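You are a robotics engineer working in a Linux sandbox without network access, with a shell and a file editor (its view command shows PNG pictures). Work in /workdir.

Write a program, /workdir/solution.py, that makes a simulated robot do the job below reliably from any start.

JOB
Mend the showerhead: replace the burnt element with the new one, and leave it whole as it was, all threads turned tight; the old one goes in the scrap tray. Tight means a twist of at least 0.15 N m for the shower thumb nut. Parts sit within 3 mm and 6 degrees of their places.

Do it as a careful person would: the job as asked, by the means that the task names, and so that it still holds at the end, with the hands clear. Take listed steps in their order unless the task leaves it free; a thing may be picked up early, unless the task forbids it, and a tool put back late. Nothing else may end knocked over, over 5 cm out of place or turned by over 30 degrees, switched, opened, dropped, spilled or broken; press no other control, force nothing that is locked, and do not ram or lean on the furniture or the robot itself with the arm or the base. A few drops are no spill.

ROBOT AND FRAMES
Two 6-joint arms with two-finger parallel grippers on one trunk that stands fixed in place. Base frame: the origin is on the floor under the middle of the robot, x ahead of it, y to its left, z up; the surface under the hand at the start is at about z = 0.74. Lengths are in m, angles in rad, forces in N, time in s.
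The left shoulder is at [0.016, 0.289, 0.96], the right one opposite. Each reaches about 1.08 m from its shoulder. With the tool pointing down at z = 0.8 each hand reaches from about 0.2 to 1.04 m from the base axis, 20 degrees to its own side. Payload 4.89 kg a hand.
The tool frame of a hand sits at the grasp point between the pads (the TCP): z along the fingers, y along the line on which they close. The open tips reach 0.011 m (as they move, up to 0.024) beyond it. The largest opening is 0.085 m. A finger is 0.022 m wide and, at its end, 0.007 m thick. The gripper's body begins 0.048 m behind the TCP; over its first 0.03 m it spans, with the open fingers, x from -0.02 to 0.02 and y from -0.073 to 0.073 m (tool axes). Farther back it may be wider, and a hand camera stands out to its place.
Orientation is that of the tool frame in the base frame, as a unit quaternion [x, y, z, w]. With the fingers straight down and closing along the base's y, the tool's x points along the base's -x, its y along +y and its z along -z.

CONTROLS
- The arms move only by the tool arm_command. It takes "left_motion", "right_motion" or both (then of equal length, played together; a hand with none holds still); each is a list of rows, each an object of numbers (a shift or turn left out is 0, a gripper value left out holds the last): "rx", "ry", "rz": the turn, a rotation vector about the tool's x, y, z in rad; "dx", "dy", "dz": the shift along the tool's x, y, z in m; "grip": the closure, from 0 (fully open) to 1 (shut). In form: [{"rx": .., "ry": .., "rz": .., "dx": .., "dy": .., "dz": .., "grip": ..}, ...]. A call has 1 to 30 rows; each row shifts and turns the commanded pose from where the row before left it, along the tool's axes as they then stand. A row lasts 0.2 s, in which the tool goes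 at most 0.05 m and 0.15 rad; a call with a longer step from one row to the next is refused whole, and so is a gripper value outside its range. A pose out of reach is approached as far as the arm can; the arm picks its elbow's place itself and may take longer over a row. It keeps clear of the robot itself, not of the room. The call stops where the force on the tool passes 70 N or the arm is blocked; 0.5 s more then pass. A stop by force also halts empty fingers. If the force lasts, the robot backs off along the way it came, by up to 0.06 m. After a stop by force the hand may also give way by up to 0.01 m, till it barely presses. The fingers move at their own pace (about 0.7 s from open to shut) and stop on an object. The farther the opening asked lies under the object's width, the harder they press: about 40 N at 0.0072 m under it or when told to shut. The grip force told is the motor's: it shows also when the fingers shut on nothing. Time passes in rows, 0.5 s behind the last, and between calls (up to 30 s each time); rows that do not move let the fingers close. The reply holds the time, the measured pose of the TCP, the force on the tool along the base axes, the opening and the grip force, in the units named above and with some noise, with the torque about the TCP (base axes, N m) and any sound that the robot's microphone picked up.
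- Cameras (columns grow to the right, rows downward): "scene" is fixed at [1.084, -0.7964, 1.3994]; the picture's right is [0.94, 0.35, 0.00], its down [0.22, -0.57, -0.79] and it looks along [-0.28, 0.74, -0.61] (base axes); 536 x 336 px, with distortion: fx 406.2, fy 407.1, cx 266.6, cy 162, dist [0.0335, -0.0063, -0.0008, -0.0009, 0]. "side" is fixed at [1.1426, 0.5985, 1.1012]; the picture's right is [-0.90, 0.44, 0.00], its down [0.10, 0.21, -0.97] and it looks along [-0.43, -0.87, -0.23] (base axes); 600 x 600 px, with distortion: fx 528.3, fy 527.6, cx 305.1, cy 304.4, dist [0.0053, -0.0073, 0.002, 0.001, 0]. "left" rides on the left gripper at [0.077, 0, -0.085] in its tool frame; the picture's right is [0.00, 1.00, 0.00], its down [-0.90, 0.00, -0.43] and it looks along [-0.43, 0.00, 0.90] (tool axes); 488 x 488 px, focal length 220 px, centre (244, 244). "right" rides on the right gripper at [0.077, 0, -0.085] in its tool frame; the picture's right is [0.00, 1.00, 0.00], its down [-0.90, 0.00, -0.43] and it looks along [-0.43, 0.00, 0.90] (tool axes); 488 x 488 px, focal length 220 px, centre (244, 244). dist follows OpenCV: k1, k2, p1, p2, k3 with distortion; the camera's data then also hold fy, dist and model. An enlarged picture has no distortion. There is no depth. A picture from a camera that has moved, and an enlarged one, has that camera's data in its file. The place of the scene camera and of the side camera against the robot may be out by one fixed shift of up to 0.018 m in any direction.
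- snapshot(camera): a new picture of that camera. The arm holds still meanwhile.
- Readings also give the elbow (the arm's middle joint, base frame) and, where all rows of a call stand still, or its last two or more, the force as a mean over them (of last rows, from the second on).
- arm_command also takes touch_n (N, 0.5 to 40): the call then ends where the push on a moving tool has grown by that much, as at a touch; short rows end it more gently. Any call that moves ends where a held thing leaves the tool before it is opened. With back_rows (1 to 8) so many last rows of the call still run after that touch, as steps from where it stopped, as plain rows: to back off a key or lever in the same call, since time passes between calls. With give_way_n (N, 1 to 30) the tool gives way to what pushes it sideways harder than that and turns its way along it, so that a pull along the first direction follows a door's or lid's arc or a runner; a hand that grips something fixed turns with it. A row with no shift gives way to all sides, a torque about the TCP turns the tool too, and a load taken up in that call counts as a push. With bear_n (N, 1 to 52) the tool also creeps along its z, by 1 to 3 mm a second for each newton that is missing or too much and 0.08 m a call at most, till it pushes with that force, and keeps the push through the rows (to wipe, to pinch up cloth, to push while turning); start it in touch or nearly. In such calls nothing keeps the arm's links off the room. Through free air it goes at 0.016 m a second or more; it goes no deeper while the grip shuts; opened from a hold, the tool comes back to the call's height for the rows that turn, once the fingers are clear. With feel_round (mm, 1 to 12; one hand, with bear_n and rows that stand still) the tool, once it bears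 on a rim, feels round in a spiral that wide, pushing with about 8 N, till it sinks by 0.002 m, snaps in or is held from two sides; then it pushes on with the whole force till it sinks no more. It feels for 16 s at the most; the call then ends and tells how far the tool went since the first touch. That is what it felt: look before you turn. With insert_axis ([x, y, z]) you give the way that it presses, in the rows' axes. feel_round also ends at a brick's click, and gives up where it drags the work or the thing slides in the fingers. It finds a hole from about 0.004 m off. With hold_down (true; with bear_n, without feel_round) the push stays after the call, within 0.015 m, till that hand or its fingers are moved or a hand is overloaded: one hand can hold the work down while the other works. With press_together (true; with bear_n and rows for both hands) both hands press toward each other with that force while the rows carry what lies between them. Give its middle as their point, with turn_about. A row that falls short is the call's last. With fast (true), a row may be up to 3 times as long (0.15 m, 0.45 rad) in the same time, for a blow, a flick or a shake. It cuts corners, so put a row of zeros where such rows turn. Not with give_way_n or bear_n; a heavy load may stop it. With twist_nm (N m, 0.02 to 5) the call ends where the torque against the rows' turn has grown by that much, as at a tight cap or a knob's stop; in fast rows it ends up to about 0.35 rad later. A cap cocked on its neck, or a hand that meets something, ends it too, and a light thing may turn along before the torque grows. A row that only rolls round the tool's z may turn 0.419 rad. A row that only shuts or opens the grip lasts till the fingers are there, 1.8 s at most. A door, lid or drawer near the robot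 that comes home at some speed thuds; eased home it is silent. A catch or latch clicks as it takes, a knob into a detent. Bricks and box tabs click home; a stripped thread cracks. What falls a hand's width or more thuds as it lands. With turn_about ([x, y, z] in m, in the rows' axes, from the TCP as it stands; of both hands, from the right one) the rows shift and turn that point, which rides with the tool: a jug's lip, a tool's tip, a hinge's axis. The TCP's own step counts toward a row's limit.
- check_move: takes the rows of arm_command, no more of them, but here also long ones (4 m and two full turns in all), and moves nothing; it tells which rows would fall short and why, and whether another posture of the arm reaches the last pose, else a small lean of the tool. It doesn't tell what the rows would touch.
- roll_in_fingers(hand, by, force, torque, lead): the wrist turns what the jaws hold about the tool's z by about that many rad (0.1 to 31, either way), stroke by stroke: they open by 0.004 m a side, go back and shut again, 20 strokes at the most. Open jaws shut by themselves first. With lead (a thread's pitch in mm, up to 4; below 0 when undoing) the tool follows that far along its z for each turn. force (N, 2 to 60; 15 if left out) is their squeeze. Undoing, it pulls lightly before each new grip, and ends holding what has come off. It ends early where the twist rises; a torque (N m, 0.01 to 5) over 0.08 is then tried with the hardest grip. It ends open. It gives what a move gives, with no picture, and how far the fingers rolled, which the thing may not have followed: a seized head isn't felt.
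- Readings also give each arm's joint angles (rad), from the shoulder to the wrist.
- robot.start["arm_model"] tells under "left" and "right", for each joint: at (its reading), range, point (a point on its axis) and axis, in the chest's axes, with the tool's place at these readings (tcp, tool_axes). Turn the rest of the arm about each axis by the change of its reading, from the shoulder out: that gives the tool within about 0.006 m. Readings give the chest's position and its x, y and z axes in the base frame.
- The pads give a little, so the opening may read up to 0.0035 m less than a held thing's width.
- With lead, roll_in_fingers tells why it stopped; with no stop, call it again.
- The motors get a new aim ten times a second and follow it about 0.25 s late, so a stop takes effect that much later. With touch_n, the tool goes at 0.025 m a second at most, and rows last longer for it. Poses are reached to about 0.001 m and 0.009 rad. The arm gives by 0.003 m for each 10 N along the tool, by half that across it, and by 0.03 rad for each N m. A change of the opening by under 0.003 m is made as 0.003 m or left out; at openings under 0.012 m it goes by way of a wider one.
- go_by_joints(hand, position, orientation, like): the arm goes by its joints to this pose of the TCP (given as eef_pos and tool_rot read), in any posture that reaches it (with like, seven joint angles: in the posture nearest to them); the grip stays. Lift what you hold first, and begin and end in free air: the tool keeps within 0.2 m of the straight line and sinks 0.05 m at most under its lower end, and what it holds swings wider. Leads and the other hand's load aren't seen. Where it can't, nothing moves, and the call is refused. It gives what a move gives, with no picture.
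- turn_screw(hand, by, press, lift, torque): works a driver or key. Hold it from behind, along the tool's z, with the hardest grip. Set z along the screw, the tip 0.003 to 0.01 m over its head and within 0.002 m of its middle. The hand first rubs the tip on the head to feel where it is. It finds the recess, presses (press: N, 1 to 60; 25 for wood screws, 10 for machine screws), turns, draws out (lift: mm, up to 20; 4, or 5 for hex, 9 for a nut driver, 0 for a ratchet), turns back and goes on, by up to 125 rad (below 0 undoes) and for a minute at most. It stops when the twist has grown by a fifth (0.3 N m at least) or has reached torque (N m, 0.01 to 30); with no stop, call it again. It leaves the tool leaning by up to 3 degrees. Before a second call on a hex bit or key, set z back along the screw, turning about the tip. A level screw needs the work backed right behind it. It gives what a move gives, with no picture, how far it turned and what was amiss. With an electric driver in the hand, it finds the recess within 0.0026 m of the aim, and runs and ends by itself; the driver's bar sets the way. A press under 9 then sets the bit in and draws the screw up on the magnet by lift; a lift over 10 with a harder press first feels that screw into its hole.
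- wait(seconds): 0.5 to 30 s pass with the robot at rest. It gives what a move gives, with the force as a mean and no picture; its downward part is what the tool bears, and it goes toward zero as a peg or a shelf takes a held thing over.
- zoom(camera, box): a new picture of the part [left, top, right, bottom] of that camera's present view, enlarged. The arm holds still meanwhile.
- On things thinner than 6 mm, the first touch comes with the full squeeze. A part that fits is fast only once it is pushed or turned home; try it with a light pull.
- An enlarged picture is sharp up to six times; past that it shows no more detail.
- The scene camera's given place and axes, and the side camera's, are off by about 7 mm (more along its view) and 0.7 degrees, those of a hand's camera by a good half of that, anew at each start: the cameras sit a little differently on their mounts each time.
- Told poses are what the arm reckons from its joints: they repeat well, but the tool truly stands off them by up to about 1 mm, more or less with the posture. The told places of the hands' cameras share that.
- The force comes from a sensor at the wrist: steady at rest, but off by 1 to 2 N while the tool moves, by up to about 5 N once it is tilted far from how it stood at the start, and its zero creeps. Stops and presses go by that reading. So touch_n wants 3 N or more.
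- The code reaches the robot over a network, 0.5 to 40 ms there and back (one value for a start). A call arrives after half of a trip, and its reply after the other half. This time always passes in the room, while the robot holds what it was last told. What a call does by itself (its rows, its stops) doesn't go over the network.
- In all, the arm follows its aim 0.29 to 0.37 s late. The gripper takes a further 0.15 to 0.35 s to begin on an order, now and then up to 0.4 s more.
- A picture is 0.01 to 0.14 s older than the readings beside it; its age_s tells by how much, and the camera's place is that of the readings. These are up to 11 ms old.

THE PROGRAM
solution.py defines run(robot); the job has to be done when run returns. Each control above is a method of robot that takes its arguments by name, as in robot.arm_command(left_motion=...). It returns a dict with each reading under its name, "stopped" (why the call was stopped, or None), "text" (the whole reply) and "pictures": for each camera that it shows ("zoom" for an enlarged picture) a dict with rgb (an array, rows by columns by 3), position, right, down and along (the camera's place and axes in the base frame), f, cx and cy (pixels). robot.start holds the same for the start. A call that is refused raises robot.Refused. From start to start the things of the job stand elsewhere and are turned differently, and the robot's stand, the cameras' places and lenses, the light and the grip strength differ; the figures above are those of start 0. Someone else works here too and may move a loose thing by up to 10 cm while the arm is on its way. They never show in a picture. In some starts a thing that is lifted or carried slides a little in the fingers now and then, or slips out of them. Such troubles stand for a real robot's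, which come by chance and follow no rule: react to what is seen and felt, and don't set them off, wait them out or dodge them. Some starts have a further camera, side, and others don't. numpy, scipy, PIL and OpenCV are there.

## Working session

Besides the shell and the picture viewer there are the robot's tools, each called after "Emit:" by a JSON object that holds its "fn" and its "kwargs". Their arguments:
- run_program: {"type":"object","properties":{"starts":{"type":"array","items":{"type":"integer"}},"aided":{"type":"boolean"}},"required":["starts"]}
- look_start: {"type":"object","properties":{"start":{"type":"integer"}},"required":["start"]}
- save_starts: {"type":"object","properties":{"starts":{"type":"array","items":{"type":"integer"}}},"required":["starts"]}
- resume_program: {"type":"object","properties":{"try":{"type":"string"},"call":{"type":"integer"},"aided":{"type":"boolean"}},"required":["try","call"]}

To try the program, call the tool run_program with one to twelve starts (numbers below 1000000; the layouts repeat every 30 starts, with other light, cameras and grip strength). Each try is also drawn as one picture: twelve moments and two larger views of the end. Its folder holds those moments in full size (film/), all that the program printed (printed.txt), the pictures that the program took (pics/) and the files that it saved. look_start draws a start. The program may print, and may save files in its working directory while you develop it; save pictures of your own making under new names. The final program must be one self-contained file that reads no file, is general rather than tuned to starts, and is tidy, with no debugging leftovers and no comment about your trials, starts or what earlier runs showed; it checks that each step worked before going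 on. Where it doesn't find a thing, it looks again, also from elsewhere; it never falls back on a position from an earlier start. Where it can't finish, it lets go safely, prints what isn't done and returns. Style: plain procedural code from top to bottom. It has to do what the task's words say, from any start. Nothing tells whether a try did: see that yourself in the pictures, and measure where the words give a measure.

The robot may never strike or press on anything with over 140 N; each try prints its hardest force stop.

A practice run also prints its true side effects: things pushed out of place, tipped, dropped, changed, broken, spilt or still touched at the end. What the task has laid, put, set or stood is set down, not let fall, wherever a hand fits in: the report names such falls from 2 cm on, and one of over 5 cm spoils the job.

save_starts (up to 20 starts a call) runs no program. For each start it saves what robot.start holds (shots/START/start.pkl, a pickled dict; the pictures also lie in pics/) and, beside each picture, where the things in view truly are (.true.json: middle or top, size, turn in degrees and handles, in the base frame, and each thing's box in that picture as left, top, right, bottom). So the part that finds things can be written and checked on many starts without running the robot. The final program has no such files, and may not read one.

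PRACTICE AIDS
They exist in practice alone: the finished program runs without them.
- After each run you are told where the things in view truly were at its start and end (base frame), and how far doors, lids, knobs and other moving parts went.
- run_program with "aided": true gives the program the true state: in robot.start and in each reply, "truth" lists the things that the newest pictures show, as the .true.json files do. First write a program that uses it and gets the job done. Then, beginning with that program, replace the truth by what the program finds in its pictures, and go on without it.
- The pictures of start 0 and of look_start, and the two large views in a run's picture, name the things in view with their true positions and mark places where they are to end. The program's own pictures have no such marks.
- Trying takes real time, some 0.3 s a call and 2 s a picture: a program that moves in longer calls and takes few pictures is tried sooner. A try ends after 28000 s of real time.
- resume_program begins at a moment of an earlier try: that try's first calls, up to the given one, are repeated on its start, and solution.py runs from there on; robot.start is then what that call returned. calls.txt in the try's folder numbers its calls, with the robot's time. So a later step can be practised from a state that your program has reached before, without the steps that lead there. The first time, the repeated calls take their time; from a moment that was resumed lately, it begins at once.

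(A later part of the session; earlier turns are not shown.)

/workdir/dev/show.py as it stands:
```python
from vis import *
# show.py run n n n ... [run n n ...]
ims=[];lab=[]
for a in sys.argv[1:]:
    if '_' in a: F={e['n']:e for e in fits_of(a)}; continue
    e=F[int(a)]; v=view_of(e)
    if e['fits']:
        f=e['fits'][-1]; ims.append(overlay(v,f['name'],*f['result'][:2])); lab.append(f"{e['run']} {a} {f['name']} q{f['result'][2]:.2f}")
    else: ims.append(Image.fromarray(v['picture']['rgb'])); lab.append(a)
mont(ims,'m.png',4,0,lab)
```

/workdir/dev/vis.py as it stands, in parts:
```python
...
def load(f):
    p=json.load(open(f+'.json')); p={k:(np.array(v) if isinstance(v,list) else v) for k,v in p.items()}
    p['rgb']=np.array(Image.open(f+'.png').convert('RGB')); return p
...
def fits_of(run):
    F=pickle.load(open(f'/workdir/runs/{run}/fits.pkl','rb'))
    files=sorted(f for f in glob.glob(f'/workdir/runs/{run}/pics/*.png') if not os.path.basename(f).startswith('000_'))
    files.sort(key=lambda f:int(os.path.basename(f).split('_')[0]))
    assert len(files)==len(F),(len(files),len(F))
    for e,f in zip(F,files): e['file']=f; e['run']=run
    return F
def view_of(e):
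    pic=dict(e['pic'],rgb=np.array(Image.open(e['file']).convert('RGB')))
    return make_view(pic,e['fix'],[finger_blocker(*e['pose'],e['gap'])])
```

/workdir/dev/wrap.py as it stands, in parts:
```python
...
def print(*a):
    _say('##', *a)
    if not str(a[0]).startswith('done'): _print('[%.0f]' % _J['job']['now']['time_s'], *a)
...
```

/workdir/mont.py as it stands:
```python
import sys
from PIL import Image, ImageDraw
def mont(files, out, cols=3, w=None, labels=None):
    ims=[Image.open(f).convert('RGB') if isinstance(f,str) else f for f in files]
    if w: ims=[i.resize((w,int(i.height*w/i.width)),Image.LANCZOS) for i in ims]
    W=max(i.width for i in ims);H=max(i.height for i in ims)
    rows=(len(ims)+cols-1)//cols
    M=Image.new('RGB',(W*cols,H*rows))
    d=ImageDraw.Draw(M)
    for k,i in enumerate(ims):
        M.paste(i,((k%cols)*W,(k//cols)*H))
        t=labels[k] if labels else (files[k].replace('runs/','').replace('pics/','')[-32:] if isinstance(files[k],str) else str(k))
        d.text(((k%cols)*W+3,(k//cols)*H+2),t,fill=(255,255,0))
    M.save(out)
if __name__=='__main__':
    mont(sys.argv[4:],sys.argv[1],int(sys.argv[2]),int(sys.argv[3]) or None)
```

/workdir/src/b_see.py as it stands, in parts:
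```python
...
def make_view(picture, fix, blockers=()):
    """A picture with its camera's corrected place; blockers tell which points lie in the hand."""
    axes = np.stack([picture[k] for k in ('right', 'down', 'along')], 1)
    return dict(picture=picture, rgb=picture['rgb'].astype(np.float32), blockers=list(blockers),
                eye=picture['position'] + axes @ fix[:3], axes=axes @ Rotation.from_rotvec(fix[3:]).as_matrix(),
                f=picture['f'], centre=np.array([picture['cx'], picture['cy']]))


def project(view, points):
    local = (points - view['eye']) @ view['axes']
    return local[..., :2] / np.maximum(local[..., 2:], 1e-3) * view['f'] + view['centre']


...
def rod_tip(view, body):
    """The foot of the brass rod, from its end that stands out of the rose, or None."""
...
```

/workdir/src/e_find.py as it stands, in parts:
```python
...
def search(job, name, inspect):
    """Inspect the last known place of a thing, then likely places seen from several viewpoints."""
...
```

```bash
cd /workdir; n=$(grep -n "done: fit the nut" runs/025_start100/log.txt | cut -d: -f1); sed -n "$((n-14)),$((n+75))p" runs/025_start100/log.txt | cut -c1-150
```

```text
 596.0 c400 go_ 0 r [ 851.  -556.5  902. ] [-89.9  -0.3] F [ 0.5  1.  -0.2] Mz -0.02 gap 0.0296 f 36.1
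 596.0 c401   fit nut q 0.73 [ 850.7 -556.1  876.5] moved [-0.3  0.6  0.2] yaw -14.2 tilt 1.6 err [-0.3  0.9 -0.5] yaw -59 tilt 0 t 1.2
 596.0 c402   fit rose q 0.99 [ 850.6 -479.5  780.7] moved [-0.1  0.4 -0. ] yaw -5.8 tilt 0.0 err [-0.4  0.5 -1.3] yaw 84 tilt 0 t 0.1
 604.1 c404 arm 30 r [ 849.9 -478.7  901.5] [146.2  -0.1] F [ 0.2  0.5 -0.4] Mz -0.03 gap 0.0296 f 35.6
 605.0 c405 go_ 0 r [ 850.  -478.7  901.5] [146.2  -0.1] F [-0.2  0.7 -0.3] Mz -0.03 gap 0.0296 f 36.0
 605.0 c406   fit nut q 0.64 [ 850.3 -478.6  876.5] moved [-0.3  0.1  0.5] yaw -138.3 tilt 0.7 err [ 0.3 -0.6 -0.5] yaw 177 tilt 0 t 1.2
 608.8 c407 arm 9 touch_n r [ 850.8 -479.8  880.3] [146.2   0.1] F [ 1.7 -0.5  1.2] Mz 0.0 gap 0.0296 f 36.1 stopped in row 9 (right hand): the force 
 610.1 c408 arm 2 touch_n r [ 850.7 -479.8  880.3] [146.2   0.1] F [ 0.9 -0.1  0.3] Mz -0.01 gap 0.0296 f 35.8 stopped in row 2 (right hand): the forc
 611.0 c409 arm 1 r [ 850.4 -479.7  880.4] [146.2   0.1] F [ 1.8 -1.1  4.1] Mz -0.02 gap 0.0296 f 36.0
 617.3 c410 arm 28 twist_nm r [ 850.5 -479.6  879.2] [-174.5   -0. ] F [ 1.6 -0.4  2.4] Mz -0.01 gap 0.0296 f 35.7
 618.5 c411 arm 2 r [ 850.2 -479.5  881.4] [-174.5   -0.1] F [-0.2  0.9 -5.6] Mz -0.03 gap 0.0296 f 35.7
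 619.6 c412 arm 2 r [ 850.3 -480.2  879.8] [-174.4   -0. ] F [-0.5 -0.5 -2.7] Mz -0.02 gap 0.0296 f 35.8
 621.1 c413 arm 1 r [ 849.6 -479.6  879.7] [-174.4   -0. ] F [-0.1  0.9 -0.5] Mz -0.02 gap 0.0484 f 0.1
 622.0 c414 arm 1 r [ 849.4 -479.5  902.1] [-174.4   -0. ] F [-0.4  0.9 -0.9] Mz -0.05 gap 0.0484 f 0.0
 622.0 ## done: fit the nut
 623.5 c415 arm 4 r [ 850.3 -479.8  902.5] [-90.    0.1] F [ 0.2  0.6 -0.3] Mz -0.03 gap 0.0484 f 0.0
 624.4 c416 go_ 0 r [ 850.3 -479.8  901.9] [-90.    0.1] F [ 0.1  0.6 -0.1] Mz -0.03 gap 0.0484 f 0.0
 624.4 c417   fit rose q 0.80 [ 850.3 -480.4  780.7] moved [-0.3 -0.9  0. ] yaw -6.3 tilt 0.0 err [-0.7 -0.4 -1.3] yaw 84 tilt 0 t 0.0
 625.4 c418 arm 1 r [ 850.2 -479.8  901.9] [-90.    0.1] F [ 0.   0.6 -0.3] Mz -0.04 gap 0.0484 f 0.0
 628.4 c419 arm 11 r [ 850.4 -480.2  901.9] [146.4  -0.2] F [-0.2  0.5 -0.3] Mz -0.02 gap 0.0484 f 0.0
 629.3 c420 go_ 0 r [ 850.4 -480.3  902. ] [146.3  -0.1] F [-0.1  0.9 -0.4] Mz -0.02 gap 0.0484 f 0.1
 630.2 c421 arm 1 r [ 850.5 -480.3  895.6] [146.3  -0.2] F [-0.7  0.6 -0.3] Mz -0.02 gap 0.0484 f 0.0
 631.7 c422 arm 4 touch_n r [ 850.4 -480.2  879.4] [146.3  -0.1] F [ 0.1  0.1 -0.4] Mz -0.02 gap 0.0484 f 0.0
 633.7 c423 arm 1 r [ 850.3 -480.4  879.5] [146.3  -0.1] F [-0.3  0.4 -0.2] Mz -0.05 gap 0.0291 f 35.7
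 634.8 c424 arm 2 r [ 850.4 -480.4  879.5] [146.3   0. ] F [-1.7  0.9  6.6] Mz -0.04 gap 0.0291 f 35.4
 635.8 c425 arm 1 r [ 850.4 -480.4  879.4] [146.3   0. ] F [-2.1  0.7  8.8] Mz -0.04 gap 0.0291 f 35.6
 645.0 c426 arm 30 twist_nm r [ 850.8 -480.7  878.9] [-25.7  -0.4] F [ 1.3 -0.5  8.2] Mz 0.01 gap 0.0291 f 35.7
 650.9 c427 arm 26 twist_nm r [ 850.4 -480.7  878.4] [-174.4    0.1] F [-1.7  0.9  9.6] Mz 0.02 gap 0.0291 f 35.8
 655.0 c428 arm 16 r [ 850.3 -480.3  878.8] [146.4  -0.1] F [ 0.5  0.4 -0.6] Mz -0.01 gap 0.0388 f 0.0
 656.5 c429 arm 2 r [ 850.2 -480.2  879. ] [146.4  -0. ] F [-0.5 -0.1  0.1] Mz -0.03 gap 0.0291 f 35.2
 657.6 c430 arm 2 r [ 850.2 -480.2  879. ] [146.5   0.1] F [-1.3  0.4  7. ] Mz 0.0 gap 0.0291 f 36.0
 664.4 c431 arm 30 twist_nm r [ 851.3 -480.9  878.5] [-25.4  -0.1] F [ 0.5 -0.2  6.4] Mz 0.01 gap 0.0291 f 35.7
 670.3 c432 arm 26 twist_nm r [ 850.3 -480.6  877.9] [-174.4   -0.1] F [-1.9  1.   5.4] Mz 0.01 gap 0.0291 f 35.5
 674.7 c433 arm 16 r [ 850.  -480.3  879. ] [146.4  -0.1] F [ 0.2  0.4 -0.1] Mz -0.02 gap 0.0388 f 0.0
 676.6 c434 arm 2 r [ 850.3 -480.4  878.3] [146.4  -0. ] F [ 0.1  0.7 -0.1] Mz -0.02 gap 0.0296 f 36.1
 677.7 c435 arm 2 r [ 850.3 -480.4  878.2] [146.3   0.1] F [-1.5  0.7  8.9] Mz -0.03 gap 0.0296 f 36.1
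 684.8 c436 arm 30 twist_nm r [ 851.1 -481.   877.6] [-25.4  -0.2] F [0.9 0.4 6.3] Mz 0.0 gap 0.0296 f 36.0
 690.8 c437 arm 26 twist_nm r [ 850.1 -480.8  877.1] [-174.5    0.1] F [-1.4  0.7  6.8] Mz 0.01 gap 0.0296 f 36.3
 695.1 c438 arm 16 r [ 850.4 -480.5  878.2] [146.3  -0.1] F [ 0.2  0.5 -0.1] Mz -0.03 gap 0.0396 f 0.1
 696.6 c439 arm 2 r [ 850.4 -480.7  877.1] [146.3  -0.1] F [-0.6  0.1 -0.1] Mz -0.02 gap 0.0296 f 35.8
 697.7 c440 arm 2 r [ 850.4 -480.7  877.1] [146.2  -0.1] F [-1.4  0.4  8.9] Mz -0.05 gap 0.0296 f 36.2
 704.8 c441 arm 30 twist_nm r [ 851.2 -480.9  876.7] [-25.7  -0.1] F [ 1.  -0.5  5.8] Mz 0.01 gap 0.0296 f 35.7
 710.8 c442 arm 26 twist_nm r [ 850.4 -480.7  875.9] [-174.4    0.2] F [-1.2  0.8  7. ] Mz 0.0 gap 0.0296 f 35.6
 715.1 c443 arm 16 r [ 850.1 -480.2  876.9] [146.5  -0.2] F [-0.3  0.7 -0.8] Mz -0.02 gap 0.0396 f 0.2
 716.6 c444 arm 2 r [ 850.2 -480.4  875.7] [146.5  -0.2] F [-1.  -0.3  0. ] Mz -0.02 gap 0.03 f 35.7
 717.7 c445 arm 2 r [ 850.2 -480.4  875.7] [146.5  -0.2] F [-1.6 -0.1  6.6] Mz -0.03 gap 0.03 f 35.6
 718.6 c446 arm 1 r [ 850.2 -480.4  875.7] [146.5  -0.2] F [-1.9  0.2  8.6] Mz -0.02 gap 0.03 f 35.9
 725.1 c447 arm 30 twist_nm r [ 851.2 -480.8  875.3] [-13.   -0.3] F [0.7 0.5 0.6] Mz -0.12 gap 0.03 f 36.2 stopped in row 30 (right hand): the torque
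 726.2 c448 arm 2 r [ 851.2 -480.9  875.3] [-12.7  -0.3] F [-0.8  0.5  7.2] Mz -0.06 gap 0.03 f 36.0
 727.4 c449 arm 2 r [ 851.2 -480.9  875.3] [-14.8  -0.3] F [-1.8  1.   7.5] Mz 0.07 gap 0.03 f 35.9
 728.5 c450 arm 2 r [ 851.2 -480.9  875.3] [-17.   -0.4] F [-1.7  1.1  8. ] Mz 0.09 gap 0.03 f 36.0
 729.6 c451 arm 2 r [ 851.2 -480.9  875.3] [-19.1  -0.4] F [-1.2  0.4  7.8] Mz 0.11 gap 0.03 f 36.4
 730.7 c452 arm 2 r [ 851.2 -480.9  875.3] [-21.6  -0.5] F [-1.7  1.   7.4] Mz 0.1 gap 0.03 f 35.5
 731.8 c453 arm 2 r [ 851.2 -480.9  875.3] [-23.8  -0.5] F [-1.9  0.4  7. ] Mz 0.12 gap 0.03 f 35.7
 732.9 c454 arm 2 r [ 851.2 -480.9  875.3] [-26.1  -0.6] F [-2.3  0.4  7.5] Mz 0.12 gap 0.03 f 35.7
 734.0 c455 arm 2 r [ 851.2 -481.   875.3] [-28.3  -0.5] F [-2.   0.7  7.2] Mz 0.15 gap 0.03 f 35.5
 735.1 c456 arm 2 r [ 851.2 -481.   875.3] [-30.5  -0.6] F [-1.8  0.3  7.3] Mz 0.15 gap 0.03 f 35.9
 736.3 c457 arm 2 r [ 851.2 -481.   875.3] [-33.   -0.4] F [-1.   0.7  7.3] Mz 0.17 gap 0.03 f 35.8
 737.4 c458 arm 2 r [ 851.3 -481.1  875.2] [-35.2  -0.6] F [-1.5  0.8  7. ] Mz 0.21 gap 0.03 f 36.6
 738.5 c459 arm 2 r [ 851.5 -481.2  875.1] [-37.6  -0.5] F [-1.6  1.   6.9] Mz 0.18 gap 0.0296 f 36.1
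 739.6 c460 arm 2 r [ 851.6 -481.3  874.9] [-39.6  -0.7] F [-1.2  0.8  7. ] Mz 0.18 gap 0.0296 f 35.8
 740.7 c461 arm 2 r [ 851.3 -481.2  874.8] [-42.3  -0.7] F [ 0.3 -0.7  6.2] Mz 0.19 gap 0.0296 f 35.5
 741.6 c462 arm 1 r [ 851.4 -481.2  874.8] [-42.5  -0.6] F [-2.6  0.6  8.7] Mz 0.11 gap 0.0296 f 35.6
 742.8 c463 arm 2 r [ 851.5 -481.4  874.7] [-44.2  -0.6] F [-1.6  0.5  8.7] Mz 0.16 gap 0.0296 f 36.2
 743.9 c464 arm 2 r [ 851.4 -481.4  874.4] [-46.9  -0.5] F [-1.2  0.7  8.7] Mz 0.17 gap 0.0296 f 35.0
 745.0 c465 arm 2 r [ 851.3 -481.4  874.3] [-49.   -0.7] F [-2.1  0.6  7.2] Mz 0.2 gap 0.0296 f 35.6
 746.1 c466 arm 2 r [ 851.7 -481.5  874.1] [-51.3  -0.3] F [-1.6  0.2  6.3] Mz 0.2 gap 0.0296 f 35.9
 747.0 c467 arm 1 r [ 851.6 -481.5  874.1] [-51.5  -0.4] F [ 0.6 -0.4  8.3] Mz 0.1 gap 0.0296 f 36.2
 748.1 c468 arm 2 r [ 851.5 -481.4  874. ] [-53.6  -0.8] F [ 0.3 -0.7  8.6] Mz 0.22 gap 0.0296 f 35.9
 749.2 c469 arm 2 r [ 851.4 -481.4  873.9] [-55.9  -0.7] F [-1.1 -2.   9.2] Mz 0.3 gap 0.0296 f 35.8
 750.4 c470 arm 2 r [ 851.5 -481.3  874. ] [-56.2  -0.7] F [-1.1 -1.1  0.8] Mz 0.1 gap 0.0296 f 35.7
 751.7 c471 arm 1 r [ 851.7 -480.8  873.6] [-56.3  -0.5] F [ 0.6  1.  -0.6] Mz -0.01 gap 0.048 f 0.1
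 752.6 c472 arm 1 r [ 851.2 -480.5  901.9] [-56.3  -0.5] F [ 0.7  0.8 -0.8] Mz -0.04 gap 0.048 f 0.0
 752.6 ## done: tighten the nut
 753.7 c473 arm 2 r [ 851.4 -480.7  901.9] [-89.8  -0.2] F [ 0.3  0.3 -1.2] Mz -0.02 gap 0.048 f 0.0
 754.6 c474 go_ 0 r [ 850.6 -480.   902. ] [-89.8   0.1] F [-0.1  1.  -0.3] Mz -0.02 gap 0.048 f 0.0
 754.6 c475   fit rose q 0.83 [ 850.3 -480.3  780.7] moved [-0.   0.1  0. ] yaw -6.9 tilt 0.0 err [-0.7 -0.3 -1.3] yaw 83 tilt 0 t 0.0
 754.6 c476   fit nut q 0.70 [ 850.7 -480.2  849.7] moved [ 0.4  0.2 -0. ] yaw -3.9 tilt 0.0 err [-0.3 -0.2 -1.3] yaw -170 tilt 0 t 0.2
 756.7 c477 arm 1 r [ 850.4 -480.4  902. ] [-89.8   0.1] F [ 0.3  1.1 -0.5] Mz -0.03 gap 0.0 f 28.7
 757.6 c478 go_ 0 r [ 850.5 -480.4  909.9] [-89.8   0.1] F [ 0.4  0.8 -0.6] Mz -0.02 gap 0.0 f 29.0
 761.0 c479 arm 18 touch_n r [ 850.3 -480.2  890.1] [-89.8   0.1] F [0.2 0.8 0.3] Mz -0.01 gap 0.0 f 26.1 stopped in row 14 (right hand): the force on
 762.2 c480 arm 8 touch_n r [ 850.3 -480.1  890.1] [-89.8   0.1] F [0.  0.7 0.2] Mz 0.01 gap 0.0 f 26.0 stopped in row 3 (right hand): the force on th
 764.3 c481 arm 2 r [ 850.1 -480.2  902. ] [-89.8   0.1] F [ 0.5  0.4 -0.4] Mz -0.04 gap 0.0853 f 0.0
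 764.3 ## done: check that it is whole
 765.2 c482 arm 1 r [ 850.1 -480.1  901.9] [-89.8   0.1] F [ 0.1  0.5 -0.8] Mz -0.04 gap 0.0853 f 0.0
 768.3 c483 arm 12 r [ 760.1 -149.7 1156. ] [ 0.  -0.1] F [ 1.   0.5 -0.4] Mz -0.02 gap 0.0853 f 0.0
 769.2 c484 go_ 0 r [ 760.  -150.  1156.5] [ 0.  -0.1] F [ 0.1  0.7 -0.2] Mz -0.02 gap 0.0853 f 0.0
 772.5 c486 arm 12 r [ 690.  -158.1  902.5] [-90.1  -0.1] F [-0.2  0.8 -0.1] Mz 0.0 gap 0.0853 f 0.1
 773.4 c487 go_ 0 r [ 690.1 -158.1  902.4] [-90.   -0.1] F [ 0.   1.2 -0.1] Mz 0.0 gap 0.0853 f 0.1
 773.4 c488   fit burnt element q 0.84 [ 689.9 -157.9  746.7] moved [-0.   0.6  0. ] yaw 23.0 tilt 0.0 err [-0.1  0.1 -1.3] yaw 23 tilt 0 t 0.4
```

```bash
cd /workdir; cat > dev/t_tight.py <<'E'
import re,sys,glob
for r in sorted(glob.glob('/workdir/runs/%s*'%sys.argv[1])):
    L=open(r+'/log.txt').read().split('\n')
    try: j=[i for i,l in enumerate(L) if 'done: tighten' in l][0]
    except IndexError: continue
    i=max(k for k in range(j) if 'twist_nm' in L[k]); out=[]; y0=None
    for l in L[i:j-2]:
        m=re.search(r'r \[([^]]*)\] \[([^]]*)\] F \[([^]]*)\] Mz (\S+) gap (\S+)',l)
        if not m: continue
        y=float(m.group(2).split()[0]); y0=y if y0 is None else y0
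        out.append('%d:%02d'%(y0-y,round(100*float(m.group(4)))))
    nut=[re.search(r'yaw (\S+) tilt \d+ t',l).group(1) for l in L if 'fit nut' in l and 'err' in l]
    print(r[-12:],'stop at %.0f'%y0,' '.join(out),'| nut yaws',*nut)
E
python3 dev/t_tight.py 025; export PYTHONPATH=$PYTHONPATH:/workdir:/workdir/dev; python3 dev/show.py 025_start105 210 220 224 233; python3 -c "
from PIL import Image; im=Image.open('/workdir/m.png'); print(im.size)"
```

```text
025_start100 stop at -13 0:-12 0:-6 1:07 4:09 6:11 8:10 10:12 13:12 15:15 17:15 20:17 22:21 24:18 26:18 29:19 29:11 31:16 33:17 36:20 38:20 38:10 40:22 42:30 43:10 | nut yaws 84 -29 -59 -59 -59 177 -170
025_start102 stop at 17 0:-5 0:-1 1:10 2:04 4:11 6:08 9:09 11:10 13:11 15:10 17:16 20:15 22:17 22:10 24:19 27:18 29:23 31:22 33:22 36:26 38:22 40:32 41:16 41:04 | nut yaws 125 -9 -9 -10 -110 -95
025_start103 stop at 5 0:-11 0:-6 0:-5 1:06 3:06 6:09 8:09 10:11 13:08 15:13 17:09 19:10 22:13 24:15 26:14 26:08 29:13 31:17 33:21 35:19 38:22 40:27 40:10 | nut yaws 79 -51 -61 -61 -61 -61 -61 -167 -167 -149
025_start104 stop at 15 0:-4 0:00 1:11 4:10 6:12 8:14 10:15 13:19 15:17 17:18 19:20 22:21 24:23 26:26 29:34 29:15 | nut yaws 41 -110 -110 -109 150 150 167
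025_start105 stop at -2 0:-6 0:-1 2:14 4:13 6:17 8:19 11:20 13:25 15:27 17:25 19:33 20:14 | nut yaws 97 -30 -30 -30 -139 -124
025_start106 stop at 16 0:-6 0:-4 2:07 4:05 6:06 6:05 8:09 11:08 13:10 15:11 17:12 20:15 22:14 24:16 26:18 29:20 31:23 33:26 36:31 36:11 | nut yaws 38 -94 -94 -94 161 178
025_start107 stop at 11 0:-7 0:-4 2:07 4:08 6:08 9:-7 11:11 13:13 15:12 18:16 20:17 22:19 24:19 25:14 27:20 29:21 31:25 34:19 36:29 36:16 | nut yaws 35 -94 -94 -94 158 174
025_start108 stop at 13 0:-8 0:-4 1:04 3:09 6:11 8:13 10:12 12:15 15:18 17:16 18:06 19:15 22:19 24:20 26:19 29:26 31:25 33:20 35:28 36:19 36:11 | nut yaws 126 -8 -8 -8 -110 -97
/025_start96 stop at 18 0:-5 0:00 1:08 4:10 6:09 8:12 11:15 13:17 15:18 17:17 20:19 22:22 24:21 26:28 29:26 31:29 34:34 34:15 | nut yaws 114 -22 -22 -22 -120 -120 -107
/025_start97 stop at 11 0:-10 0:-4 1:08 3:12 6:14 8:15 10:17 13:17 15:21 17:22 20:24 22:27 22:14 | nut yaws 107 -31 -31 -31 -133 -133 -115
/025_start98 stop at 7 0:-8 0:-4 2:10 4:09 6:11 8:13 11:15 13:16 15:14 18:21 20:18 20:11 22:16 25:17 27:15 29:19 29:13 31:14 34:16 36:17 38:21 40:23 43:29 43:15 | nut yaws 66 -65 -65 -65 -168 -168 -152
/025_start99 stop at 19 0:-6 0:-2 1:08 3:08 6:10 8:12 10:14 12:13 15:12 17:07 19:05 22:15 22:07 24:16 26:18 28:21 31:20 33:22 35:25 37:26 40:29 40:12 | nut yaws 121 -17 -17 -16 -112 -112 -93
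(1952, 488)
```

View /workdir/m.png

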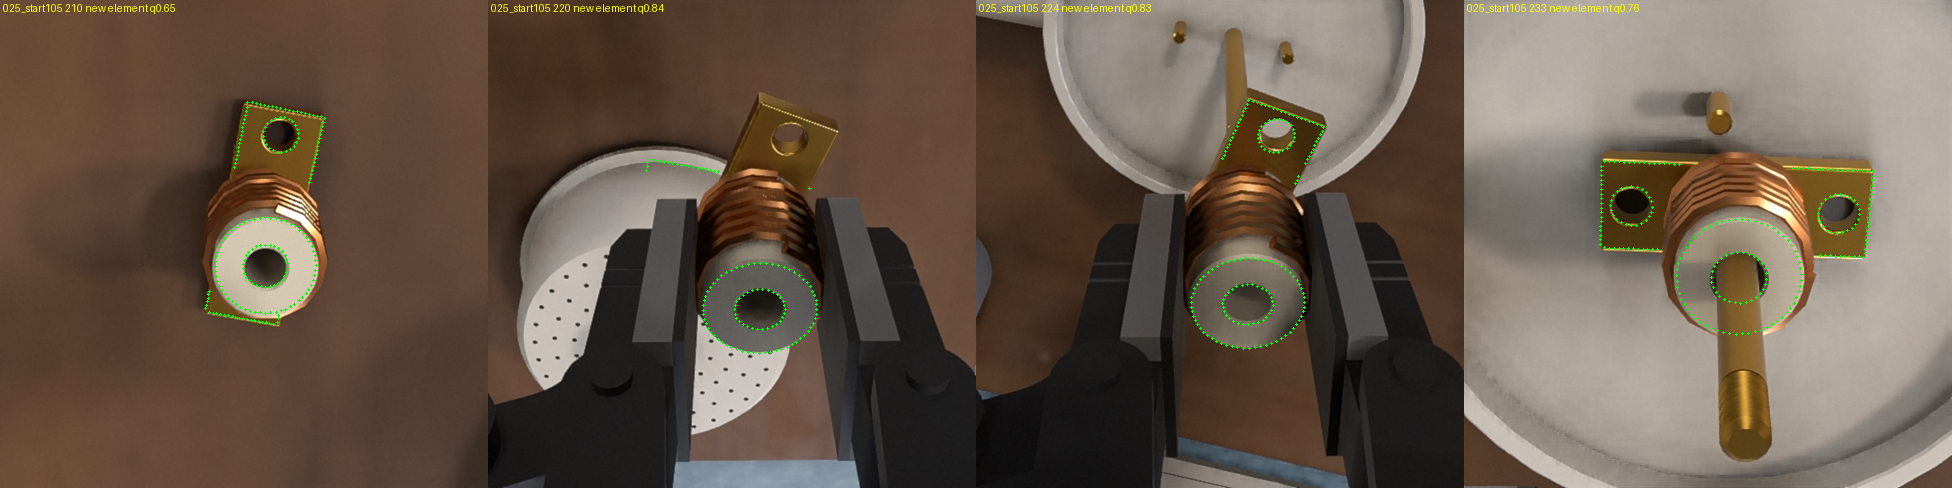

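```bash
cd /workdir; n=$(grep -n "washer is not seen" runs/025_start103/log.txt | cut -d: -f1); sed -n "$((n-24)),$((n+3))p" runs/025_start103/log.txt | cut -c1-190;  grep -n "anyhow\|likeness\|candidates\|##" runs/025_start103/log.txt | cut -c1-170; n=$(grep -n "nut is not between" runs/025_start103/log.txt | cut -d: -f1); sed -n "$((n-8)),$((n+1))p" runs/025_start103/log.txt | cut -c1-290
```

```text
 506.7 c352 arm 1 r [ 854.6 -224.2  902.1] [-90.   -0.2] F [ 0.1  0.5 -0.5] Mz -0.04 gap 0.0853 f 0.0
 509.8 c353 arm 12 r [ 760.  -149.7 1156.8] [ 0.2 -0.2] F [ 0.3  0.4 -0.6] Mz -0.02 gap 0.0853 f 0.0
 510.7 c354 go_ 0 r [ 760.1 -150.  1156.9] [-0.  -0.2] F [ 0.   0.1 -0.6] Mz -0.02 gap 0.0853 f 0.0
 514.1 c356 arm 12 r [ 820.4 -517.9  903.2] [-90.   -0.2] F [0.5 0.7 0.2] Mz -0.01 gap 0.0853 f 0.0
 515.0 c357 go_ 0 r [ 820.5 -518.   902.5] [-90.   -0.1] F [-0.2  1.   0.7] Mz -0.03 gap 0.0853 f 0.0
 515.0 c358   fit washer q 0.89 [ 820.6 -518.   747.2] moved [ 0.2 -0.2 -0. ] yaw -8.4 tilt 0.0 err [ 0.6 -1.  -0.8] yaw 78 tilt 0 t 0.1
 517.0 c359 arm 1 r [ 820.5 -518.   902.6] [-90.   -0.1] F [-0.3  0.8  0.2] Mz -0.02 gap 0.0412 f 0.1
 517.9 c360 go_ 0 r [ 820.5 -518.   902.6] [-90.   -0.1] F [-0.2  0.9  0.2] Mz -0.03 gap 0.0412 f 0.1
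 519.4 c361 arm 4 r [ 820.7 -517.7  778.4] [-90.   -0.1] F [ 0.4  0.6 -0.1] Mz -0.02 gap 0.0412 f 0.0
 520.4 c362 arm 2 touch_n r [ 820.8 -517.8  772.2] [-90.   -0.1] F [0.  0.6 0.2] Mz -0.02 gap 0.0412 f 0.1
 521.9 c363 arm 1 r [ 820.8 -517.8  772.2] [-90.   -0.1] F [-0.2  0.3  0.5] Mz -0.02 gap 0.0188 f 29.8
 524.4 c364 arm 9 r [ 820.7 -517.7  901.8] [-90.   -0.1] F [ 0.2  0.3 -0.6] Mz -0.02 gap 0.0188 f 29.7
 526.4 c365 arm 6 r [ 854.4 -300.6  901.9] [-90.    0.1] F [-0.2  0.4 -0.5] Mz 0.0 gap 0.0188 f 29.8
 527.3 c366 go_ 0 r [ 854.6 -300.8  901.7] [-90.    0.1] F [-0.1  0.3 -0.3] Mz -0.01 gap 0.0188 f 29.8
 527.3 c367   fit rose q 1.00 [ 854.7 -224.2  781.2] moved [ 0.   0.3 -0. ] yaw -10.7 tilt 0.0 err [-0.3 -0.2 -0.8] yaw 79 tilt 0 t 0.0
 528.5 c369 arm 2 r [ 854.6 -223.6  902.5] [-90.    0.1] F [-0.1  0.   0.3] Mz -0.03 gap 0.0188 f 30.0
 529.4 c370 go_ 0 r [ 855.  -223.7  902.5] [-90.    0.1] F [0.1 1.  0. ] Mz -0.03 gap 0.0188 f 29.3
 532.1 c371 arm 13 touch_n r [ 855.3 -223.6  878.7] [-90.    0.1] F [0.  0.7 1.3] Mz 0.0 gap 0.0188 f 29.8 stopped in row 11 (right hand): the force on the tool changed by as much as was ask
 533.3 c372 arm 5 touch_n r [ 855.4 -223.7  878.5] [-90.    0.1] F [0.3 0.5 1. ] Mz 0.0 gap 0.0188 f 29.3 stopped in row 3 (right hand): the force on the tool changed by as much as was asked
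 534.8 c373 arm 1 r [ 854.5 -223.4  878.2] [-90.    0.1] F [0.1 0.8 0.3] Mz 0.0 gap 0.0412 f 0.1
 535.7 c374 arm 1 r [ 854.8 -223.4  902.3] [-90.    0.1] F [0.1 0.2 0.1] Mz -0.02 gap 0.0412 f 0.0
 536.5 c375 go_ 0 r [ 854.3 -224.2  902.2] [-90.    0.1] F [-0.1  0.1  0.1] Mz -0.02 gap 0.0412 f 0.0
 536.5 c376   fit rose q 0.92 [ 854.9 -224.2  781.2] moved [ 0.2 -0.1 -0. ] yaw -10.7 tilt 0.0 err [-0.1 -0.2 -0.8] yaw 79 tilt 0 t 0.0
 536.5 c377   fit washer q 0.52 [ 856.3 -223.7  845.2] moved [1.4 0.5 0. ] yaw 0.0 tilt 0.0 err [ 1.3 -0.7  0.2] yaw 65 tilt 35 t 0.1
 536.5 ## trouble: the washer is not seen on its seat
 537.6 c378 go_ 0 r [ 854.3 -224.3  902.1] [-90.    0.1] F [ 0.   0.4 -0.1] Mz -0.02 gap 0.0412 f 0.1
 537.6 c379   fit rose q 0.91 [ 854.9 -224.3  781.2] moved [-0.  -0.1 -0. ] yaw -10.7 tilt 0.0 err [-0.1 -0.3 -0.8] yaw 79 tilt 0 t 0.0
 537.6 c380   fit washer q 0.49 [ 856.3 -223.9  845.2] moved [1.4 0.4 0. ] yaw -0.0 tilt 0.0 err [ 1.3 -0.9  0.2] yaw 65 tilt 35 t 0.1
5:   7.2    candidates body [ 848.8 -206.9]
28:  35.9 ## done: measure the showerhead
29:  35.9 ## done: find the scrap tray
33:  41.1    candidates new element [740.3 144.7] [ 870.1 -135.8] [ 701.5 -276.2]
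43:  52.5 ## done: find the new element
100: 166.3 ## trouble: the nut is not between the fingers
117: 190.6    candidates nut [ 771.6 -437.4]* [747. 152.] [ 875.8 -134.9] [ 794.9 -183.3] [ 895.7 -242.8]
121: 195.1 ## done: take off the nut
144: 224.2 ## done: take off the washer
167: 252.9 ## done: take off the rose
190: 282.7 ## done: take off the spreader
213: 312.3 ## done: take off the chamber
237: 343.7 ## done: take off the burnt element
270: 392.7 ## done: fit the new element
298: 432.5 ## done: fit the chamber
325: 467.6 ## done: fit the spreader
354: 504.8 ## done: fit the rose
379: 536.5 ## trouble: the washer is not seen on its seat
388: 545.2    candidates washer [743.7 153.8] [ 899.6 -241.8] [ 878.4 -135. ]
401: 561.4    candidates washer [ 876.  -109.8]
408: 571.1    candidates washer [698.9 148.7] [786.6 149.7] [ 880.9 -140.3]
421: 586.3    candidates washer [746.1 155.4] [ 899.8 -241.3] [ 879.6 -135.3]
430: 597.8 c432   anyhow washer q 0.47 mid [ 855.1 -223.8  852.6] tilt 33 err [ 0.1 -0.8 -2.4] tilt 35 t 7
431: 597.8    likeness 0.85
492: 693.7 ## done: fit the washer
523: 743.8 ## done: fit the nut
579: 873.4 ## done: tighten the nut
589: 885.1 ## done: check that it is whole
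615: 921.9 ## done: scrap the burnt element
 154.4 c89 arm 12 r [ 759.7 -149.8 1156. ] [-0.1 -0. ] F [ 0.2 -0.5 -0.4] Mz -0.02 gap 0.0847 f 0.0
 155.3 c90 go_ 0 r [ 759.6 -149.9 1157.4] [-0.2  0.1] F [-0.4 -0.1 -0.2] Mz -0.01 gap 0.0847 f 0.1
 157.1 c92 arm 1 r [ 759.6 -149.9 1157.3] [-0.2  0.1] F [0.1 0.  0. ] Mz -0.01 gap 0.0481 f 0.1
 160.8 c93 arm 14 r [ 751.9 -521.2  914.9] [-75.1  14.3] F [ 0.1  0.4 -0.8] Mz 0.02 gap 0.0481 f 0.0
 161.6 c94 go_ 0 r [ 751.9 -521.1  914.4] [-75.1  14.3] F [ 0.4  0.4 -0.6] Mz 0.02 gap 0.0481 f 0.1
 162.9 c95 arm 3 r [ 752.2 -520.8  796.2] [-75.1  14.3] F [ 0.5  0.7 -0.3] Mz 0.02 gap 0.0481 f 0.0
 164.6 c96 arm 5 touch_n r [ 752.  -520.7  775. ] [-75.1  14.3] F [ 0.1  0.5 -0.4] Mz 0.01 gap 0.0481 f 0.1
 166.3 c97 arm 1 r [ 752.  -520.7  775.2] [-75.1  14.3] F [ 0.2  0.7 -0.7] Mz 0.01 gap 0.0 f 24.0
 166.3 ## trouble: the nut is not between the fingers
 167.8 c98 arm 1 r [ 752.  -520.6  775.1] [-75.1  14.3] F [ 0.5  0.9 -0.2] Mz 0.03 gap 0.0455 f 0.1
```

```bash
cd /workdir; export PYTHONPATH=$PYTHONPATH:/workdir:/workdir/dev; cat > dev/t_wash.py <<'E'
# error budget of the washer over the rod
from vis import *
import re
for r in sorted(os.path.basename(d) for d in glob.glob('runs/%s_*'%sys.argv[1])):
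    F=fits_of(r); L=open(f'runs/{r}/log.txt').read().split('\n')
    for i,e in enumerate(F):
        if e['fits'] and e['fits'][0]['name']=='rose' and .015<e['gap']<.023 and e['fits'][0]['result'][2]>.45:
            b=np.r_[e['fits'][0]['result'][0][:2],e['level']]; tip=rod_tip(view_of(F[i+1]),b)
            w=e['truth'].get('red sealing washer'); el=e['truth'].get('new element')
            k=[j for j,l in enumerate(L) if ' c%d '%(F[i+1]['n']+1) in l][0]
            land=[l for l in L[k:k+6] if 'touch_n' in l][-1]; m=re.search(r'r \[([^]]*)\]',land); p=np.array(m.group(1).split(),float)
            after=[x for x in F[i+2:i+6] if x['fits'] and x['fits'][0]['name']=='washer'][0]; t=after['truth']['red sealing washer']
            print(r,'tip-rose',((tip-b)[:2]*1e3).round(1),'washer-tcp',w and ((w['centre']-e['pose'][0])*1e3).round(1),w and w['tilt'],'land-tip',(p-tip*1e3).round(1),'gap',e['gap'],'after tilt',t['tilt'],'q %.2f'%after['fits'][0]['result'][2], 'fit-tip',((after['fits'][0]['result'][0]-tip)[:2]*1e3).round(1))
E
python3 dev/t_wash.py 025
```

```text
025_start100 tip-rose [0.1 0. ] washer-tcp [ -0.1  -0.3 -20.3] 1 land-tip [  0.    0.  122.5] gap 0.0176 after tilt 0 q 0.87 fit-tip [-0.6 -0.2]
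025_start102 tip-rose [-0.1 -0.1] washer-tcp [  0.5   0.5 -20.9] 4 land-tip [  0.3   0.1 122.4] gap 0.0192 after tilt 0 q 0.86 fit-tip [-0.1  0.3]
025_start103 tip-rose [0.4 0.5] washer-tcp [  0.4   1.8 -19.7] 8 land-tip [  0.3  -0.  131.3] gap 0.0188 after tilt 35 q 0.52 fit-tip [ 1.3 -0.1]
025_start103 tip-rose [0.5 0.5] washer-tcp [  0.3   0.3 -20.4] 5 land-tip [  0.2  -0.3 122.4] gap 0.0197 after tilt 0 q 0.92 fit-tip [ 0.6 -0.2]
025_start104 tip-rose [-0.4  0.1] washer-tcp [ -0.2   0.5 -19. ] 6 land-tip [ -0.3   0.  122.7] gap 0.0191 after tilt 0 q 0.83 fit-tip [-0.8 -0.2]
025_start105 tip-rose [ 0.3 -0. ] washer-tcp [  0.   -0.3 -20.7] 4 land-tip [ -0.2   0.4 122.5] gap 0.0195 after tilt 0 q 0.82 fit-tip [0.4 0.1]
025_start106 tip-rose [0.1 0.5] washer-tcp [  0.4   1.2 -19.6] 6 land-tip [  0.5  -0.2 122.5] gap 0.02 after tilt 0 q 0.88 fit-tip [0.2 0.4]
025_start107 tip-rose [ 0.2 -0.3] washer-tcp [ -0.1  -0.1 -20.8] 3 land-tip [  0.2   0.1 122.4] gap 0.0192 after tilt 0 q 0.84 fit-tip [-0.1 -0.3]
025_start108 tip-rose [-0.5 -0.2] washer-tcp [  0.3  -0.5 -20.8] 4 land-tip [  0.1  -0.1 122.4] gap 0.0188 after tilt 0 q 0.85 fit-tip [ 0.2 -0.3]
025_start96 tip-rose [-0.2  0.2] washer-tcp [  0.2   1.4 -19.2] 2 land-tip [  0.1  -0.1 122.3] gap 0.0173 after tilt 0 q 0.84 fit-tip [ 0.2 -0.1]
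025_start97 tip-rose [-0.6  0.3] washer-tcp [  0.    1.  -20.7] 2 land-tip [  0.1  -0.4 122.5] gap 0.0185 after tilt 0 q 0.88 fit-tip [-0.2  0. ]
025_start98 tip-rose [0.4 0.2] washer-tcp [  0.5   1.  -21.4] 2 land-tip [ -0.1  -0.8 122.6] gap 0.0184 after tilt 0 q 0.85 fit-tip [ 0.2 -0.3]
025_start99 tip-rose [-0.4  0.1] washer-tcp [ -0.1   0.4 -21.3] 1 land-tip [ -0.5   0.  132.3] gap 0.018 after tilt 0 q 0.90 fit-tip [-0.4 -0.2]
```

```bash
cd /workdir; sed -n 76,122p runs/025_start103/log.txt | cut -c1-190; grep -c "" runs/025_start*/log.txt; grep -H "r \[[^]]*\] \[[^]]* -\?[1-9][0-9]*\.[0-9]\]" runs/025_start*/log.txt | cut -c1-120 | head -20
```

```text
 125.6 c73 arm 2 r [ 854.9 -223.5  880.3] [-155.9   -0.3] F [ 0.9 -1.  -0.1] Mz -0.01 gap 0.0296 f 30.0
 126.5 c74 arm 1 r [ 854.9 -223.6  880.3] [-155.9   -0.1] F [ 0.1 -1.9  3. ] Mz -0.02 gap 0.0296 f 29.9
 129.9 c75 arm 14 r [ 855.  -223.2  880.6] [165.1  -0.3] F [ 0.5 -0.3  2.4] Mz -0.02 gap 0.0296 f 30.4
 131.0 c76 arm 2 r [ 854.3 -223.6  884.8] [164.9  -0.1] F [0.5 0.5 0. ] Mz -0.03 gap 0.0296 f 29.4
 132.1 c77 arm 2 r [ 854.2 -223.3  903.1] [164.9  -0.1] F [-0.2  0.2 -0.5] Mz -0.02 gap 0.0296 f 29.9
 138.9 c78 arm 30 r [ 758.1 -501.6  902.7] [-74.1  -0.1] F [0.4 0.5 0. ] Mz -0.02 gap 0.0296 f 29.6
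 139.9 c79 arm 2 r [ 751.5 -520.3  902.6] [-90.   -0.1] F [-0.4  0.9 -0.9] Mz 0.0 gap 0.0296 f 29.8
 141.0 c80 go_ 0 r [ 751.5 -520.   902.1] [-89.9  -0.1] F [ 0.3  0.6 -0.4] Mz -0.01 gap 0.0296 f 29.9
 142.3 c81 arm 3 r [ 751.4 -520.1  790.2] [-89.9  -0.1] F [-0.3  0.3 -0.1] Mz 0.0 gap 0.0296 f 29.0
 144.5 c82 arm 9 touch_n r [ 751.9 -519.9  773. ] [-89.9  -0.1] F [-0.7  0.3  1.4] Mz -0.01 gap 0.0296 f 30.3 stopped in row 8 (right hand): the force on the tool changed by as much as was a
 145.6 c83 arm 3 touch_n r [ 751.8 -519.9  773. ] [-89.9  -0.1] F [0.  0.6 1.2] Mz -0.01 gap 0.0296 f 29.7 stopped in row 3 (right hand): the force on the tool changed by as much as was aske
 146.9 c84 arm 1 r [ 751.8 -519.9  772.9] [-89.9  -0.1] F [-0.2  0.6  0. ] Mz -0.01 gap 0.0481 f 0.0
 148.4 c85 arm 4 r [ 751.5 -519.9  901.7] [-89.9  -0.1] F [-0.2  0.2 -0.5] Mz -0.03 gap 0.0481 f 0.1
 149.3 c86 go_ 0 r [ 751.5 -519.9  901.6] [-89.9  -0.1] F [-0.1  0.7 -0.1] Mz -0.02 gap 0.0481 f 0.0
 149.3 c87   fit nut q 0.77 [ 751.8 -520.   747.2] moved [-0.  -0.1  0. ] yaw -6.0 tilt 0.0 err [-0.2 -0.  -0.8] yaw -51 tilt 0 t 0.3
 151.3 c88 arm 1 r [ 751.5 -519.8  902.2] [-89.9  -0.1] F [-0.1  0.7 -0.5] Mz -0.02 gap 0.0847 f 0.0
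 154.4 c89 arm 12 r [ 759.7 -149.8 1156. ] [-0.1 -0. ] F [ 0.2 -0.5 -0.4] Mz -0.02 gap 0.0847 f 0.0
 155.3 c90 go_ 0 r [ 759.6 -149.9 1157.4] [-0.2  0.1] F [-0.4 -0.1 -0.2] Mz -0.01 gap 0.0847 f 0.1
 157.1 c92 arm 1 r [ 759.6 -149.9 1157.3] [-0.2  0.1] F [0.1 0.  0. ] Mz -0.01 gap 0.0481 f 0.1
 160.8 c93 arm 14 r [ 751.9 -521.2  914.9] [-75.1  14.3] F [ 0.1  0.4 -0.8] Mz 0.02 gap 0.0481 f 0.0
 161.6 c94 go_ 0 r [ 751.9 -521.1  914.4] [-75.1  14.3] F [ 0.4  0.4 -0.6] Mz 0.02 gap 0.0481 f 0.1
 162.9 c95 arm 3 r [ 752.2 -520.8  796.2] [-75.1  14.3] F [ 0.5  0.7 -0.3] Mz 0.02 gap 0.0481 f 0.0
 164.6 c96 arm 5 touch_n r [ 752.  -520.7  775. ] [-75.1  14.3] F [ 0.1  0.5 -0.4] Mz 0.01 gap 0.0481 f 0.1
 166.3 c97 arm 1 r [ 752.  -520.7  775.2] [-75.1  14.3] F [ 0.2  0.7 -0.7] Mz 0.01 gap 0.0 f 24.0
 166.3 ## trouble: the nut is not between the fingers
 167.8 c98 arm 1 r [ 752.  -520.6  775.1] [-75.1  14.3] F [ 0.5  0.9 -0.2] Mz 0.03 gap 0.0455 f 0.1
 169.3 c99 arm 4 r [ 751.8 -520.8  915.4] [-75.1  14.3] F [ 0.6  0.6 -0.5] Mz 0.02 gap 0.0455 f 0.1
 170.3 c100 arm 2 r [ 762.9 -561.7  914.8] [-75.    0.1] F [ 0.   0.5 -0.5] Mz 0.0 gap 0.0455 f 0.1
 171.8 c101 arm 1 r [ 762.8 -561.8  914.8] [-75.    0.1] F [ 0.1  0.6 -0.4] Mz 0.0 gap 0.0853 f 0.1
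 175.8 c102 arm 12 r [ 760.2 -151.3 1157.1] [-0.1  0. ] F [ 0.   0.5 -0.1] Mz -0.01 gap 0.0853 f 0.0
 177.6 c103 go_ 0 r [ 759.7 -149.9 1157. ] [-0.1  0. ] F [0.  0.  0.2] Mz -0.01 gap 0.0853 f 0.1
 180.9 c105 arm 12 r [ 855.1 -223.9  902.4] [-89.8  -0.2] F [0.2 0.3 0. ] Mz 0.01 gap 0.0853 f 0.0
 181.8 c106 go_ 0 r [ 854.7 -223.6  902.8] [-89.7  -0.2] F [0.2 0.  0.1] Mz 0.0 gap 0.0853 f 0.1
 181.8 c107   fit rose q 0.97 [ 855.3 -223.6  781.2] moved [ 0.6 -0.  -0. ] yaw -10.2 tilt 0.0 err [ 0.3  0.4 -0.8] yaw 80 tilt 0 t 0.0
 181.8 c108   fit nut q 0.22 [ 854.5 -223.   850.2] moved [-0.9  0.7 -0. ] yaw -9.0 tilt 0.0 err [ 85.5 210.  102.2] yaw -61 tilt 0 t 0.2
 184.4 c109 arm 8 r [ 751.7 -519.6  902.3] [-90.1   0.1] F [ 0.4 -0.1  0.2] Mz -0.01 gap 0.0853 f 0.2
 185.3 c110 go_ 0 r [ 751.7 -519.6  902.1] [-90.2  -0.2] F [0.7 0.3 0.3] Mz 0.0 gap 0.0853 f 0.1
 185.3 c111   fit nut q 0.03 [ 748.4 -531.   747.2] moved [ -3.3 -11.    0. ] yaw 10.1 tilt 0.0 err [-20.6 -98.   -0.8] yaw -61 tilt 0 t 0.3
 186.5 c112 arm 1 r [ 751.7 -519.6  902.2] [-90.2  -0.2] F [0.5 0.7 0. ] Mz 0.0 gap 0.0853 f 0.0
 189.7 c113 arm 12 r [ 759.  -149.5 1156.5] [0.  0.1] F [ 0.1 -0.3 -0.1] Mz 0.0 gap 0.0853 f 0.0
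 190.6 c114 go_ 0 r [ 759.8 -150.  1157.5] [-0.1  0.1] F [ 0.1 -0.3  0.3] Mz 0.0 gap 0.0853 f 0.0
 190.6    candidates nut [ 771.6 -437.4]* [747. 152.] [ 875.8 -134.9] [ 794.9 -183.3] [ 895.7 -242.8]
 194.2 c116 arm 12 r [ 771.8 -438.   902.7] [-90.2   0.4] F [0.6 0.4 0. ] Mz 0.02 gap 0.0853 f 0.0
 195.1 c117 go_ 0 r [ 771.6 -437.5  902.5] [-90.2   0.2] F [ 0.  -0.4 -0.2] Mz 0.01 gap 0.0853 f 0.0
 195.1 c118   fit nut q 0.70 [ 769.3 -433.1  747.2] moved [-2.2  4.3  0. ] yaw 13.7 tilt 0.0 err [ 0.3 -0.1 -0.8] yaw -61 tilt 0 t 0.3
 195.1 ## done: take off the nut
 196.6 c119 arm 1 r [ 771.6 -437.5  902.5] [-90.2   0.2] F [ 0.  -0.1  0.1] Mz 0.01 gap 0.0853 f 0.1
runs/025_start100/log.txt:510
runs/025_start102/log.txt:481
runs/025_start103/log.txt:616
runs/025_start104/log.txt:501
runs/025_start105/log.txt:460
runs/025_start106/log.txt:488
runs/025_start107/log.txt:470
runs/025_start108/log.txt:466
runs/025_start96/log.txt:469
runs/025_start97/log.txt:461
runs/025_start98/log.txt:470
runs/025_start99/log.txt:491
runs/025_start100/log.txt: 160.9 c88 arm 16 r [ 732.2 -578.3  914.8] [-59.8  14.3] F [ 0.1 -0.5 -0.1] Mz -0.05 gap 0.048
runs/025_start100/log.txt: 161.9 c89 go_ 0 r [ 732.1 -578.   913.6] [-59.8  14.4] F [ 0.2 -0.3  0.7] Mz -0.03 gap 0.0484
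runs/025_start100/log.txt: 163.2 c90 arm 3 r [ 732.3 -578.1  795. ] [-59.8  14.5] F [0.3 0.3 0.8] Mz -0.02 gap 0.0484 f 
runs/025_start100/log.txt: 164.9 c91 arm 5 touch_n r [ 732.3 -577.9  774.7] [-59.8  14.5] F [-0.5  0.2  0.1] Mz -0.04 ga
runs/025_start100/log.txt: 166.4 c92 arm 1 r [ 732.3 -577.9  774.6] [-59.8  14.4] F [-0.7  0.4  0.4] Mz -0.04 gap 0.0296
runs/025_start100/log.txt: 169.1 c93 arm 10 r [ 732.2 -577.7  913.8] [-59.8  14.5] F [-0.2  0.7  0.1] Mz -0.05 gap 0.029
runs/025_start100/log.txt: 173.1 c95 arm 10 r [ 883.6 -291.3  913.7] [-90.1  14.3] F [-0.5  0.6 -0.5] Mz -0.06 gap 0.029
runs/025_start100/log.txt: 174.1 c96 go_ 0 r [ 883.8 -293.   913.8] [-90.1  14.3] F [ 0.   0.2 -0.5] Mz -0.03 gap 0.0296
runs/025_start100/log.txt: 175.4 c97 arm 3 r [ 884.3 -293.2  799.7] [-90.1  14.3] F [ 0.3  0.2 -0.7] Mz 0.01 gap 0.0296 
runs/025_start100/log.txt: 178.3 c98 arm 12 touch_n r [ 883.7 -293.1  774.6] [-90.1  14.3] F [-0.7  0.3  1. ] Mz -0.03 g
runs/025_start100/log.txt: 179.5 c99 arm 3 touch_n r [ 883.7 -293.1  774.6] [-90.1  14.3] F [-0.5  0.6  1. ] Mz -0.02 ga
runs/025_start100/log.txt: 180.8 c100 arm 1 r [ 883.7 -293.1  774.5] [-90.1  14.3] F [-0.8  0.3 -0.1] Mz -0.04 gap 0.048
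runs/025_start100/log.txt: 182.3 c101 arm 4 r [ 884.2 -293.1  913.6] [-90.1  14.3] F [0.5 0.6 0. ] Mz -0.03 gap 0.0484 f
runs/025_start100/log.txt: 226.6 c134 arm 15 r [ 725.9 -571.7  913.6] [-59.8  14.2] F [0.  0.  0.2] Mz -0.05 gap 0.0416 
runs/025_start100/log.txt: 227.5 c135 go_ 0 r [ 726.6 -570.9  913.8] [-59.8  14.3] F [ 0.3 -0.1  0.2] Mz -0.04 gap 0.041
runs/025_start100/log.txt: 229.0 c136 arm 4 r [ 727.1 -571.3  784.3] [-59.8  14.4] F [-0.2 -0.5  0.5] Mz -0.05 gap 0.041
runs/025_start100/log.txt: 230.3 c137 arm 3 touch_n r [ 727.  -571.1  773.3] [-59.8  14.3] F [0.  0.1 0.7] Mz -0.02 gap 
runs/025_start100/log.txt: 231.8 c138 arm 1 r [ 726.9 -571.1  773.6] [-59.8  14.3] F [-0.5 -0.1  1.2] Mz -0.04 gap 0.018
runs/025_start100/log.txt: 234.5 c139 arm 10 r [ 727.  -571.2  914.1] [-59.8  14.3] F [ 0.1 -0.2 -0.4] Mz -0.06 gap 0.01
runs/025_start100/log.txt: 239.5 c141 arm 15 r [821.5 -66.7 914.3] [-90.   14.2] F [ 0.3 -0.2  0.1] Mz -0.03 gap 0.0176 
```

```bash
cd /workdir; export PYTHONPATH=$PYTHONPATH:/workdir:/workdir/dev; python3 - <<'E'
from vis import *
s=pickle.load(open('shots/0/start.pkl','rb'))
ims=[]
for cam in ('scene','side'):
    v=make_view(s['pictures'][cam],np.zeros(6)); im=cv2.resize(s['pictures'][cam]['rgb'],None,fx=2,fy=2)
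    for x,z,c in ((.6445,.74,(0,255,0)),(.51,1.005,(255,0,0)),(.4515,1.005,(0,0,255))):
        a,b=(project(v,np.array([[x,-.112-.21,z],[x,-.112+.21,z]]))*2).astype(int); cv2.line(im,tuple(a),tuple(b),c,1)
    ims.append(im[:672,:1072] if cam=='scene' else im[300:972,500:1200])
Image.fromarray(np.concatenate([ims[0][:,:600],ims[1]],1)).save('m.png')
E
```

```text
(no output)
```

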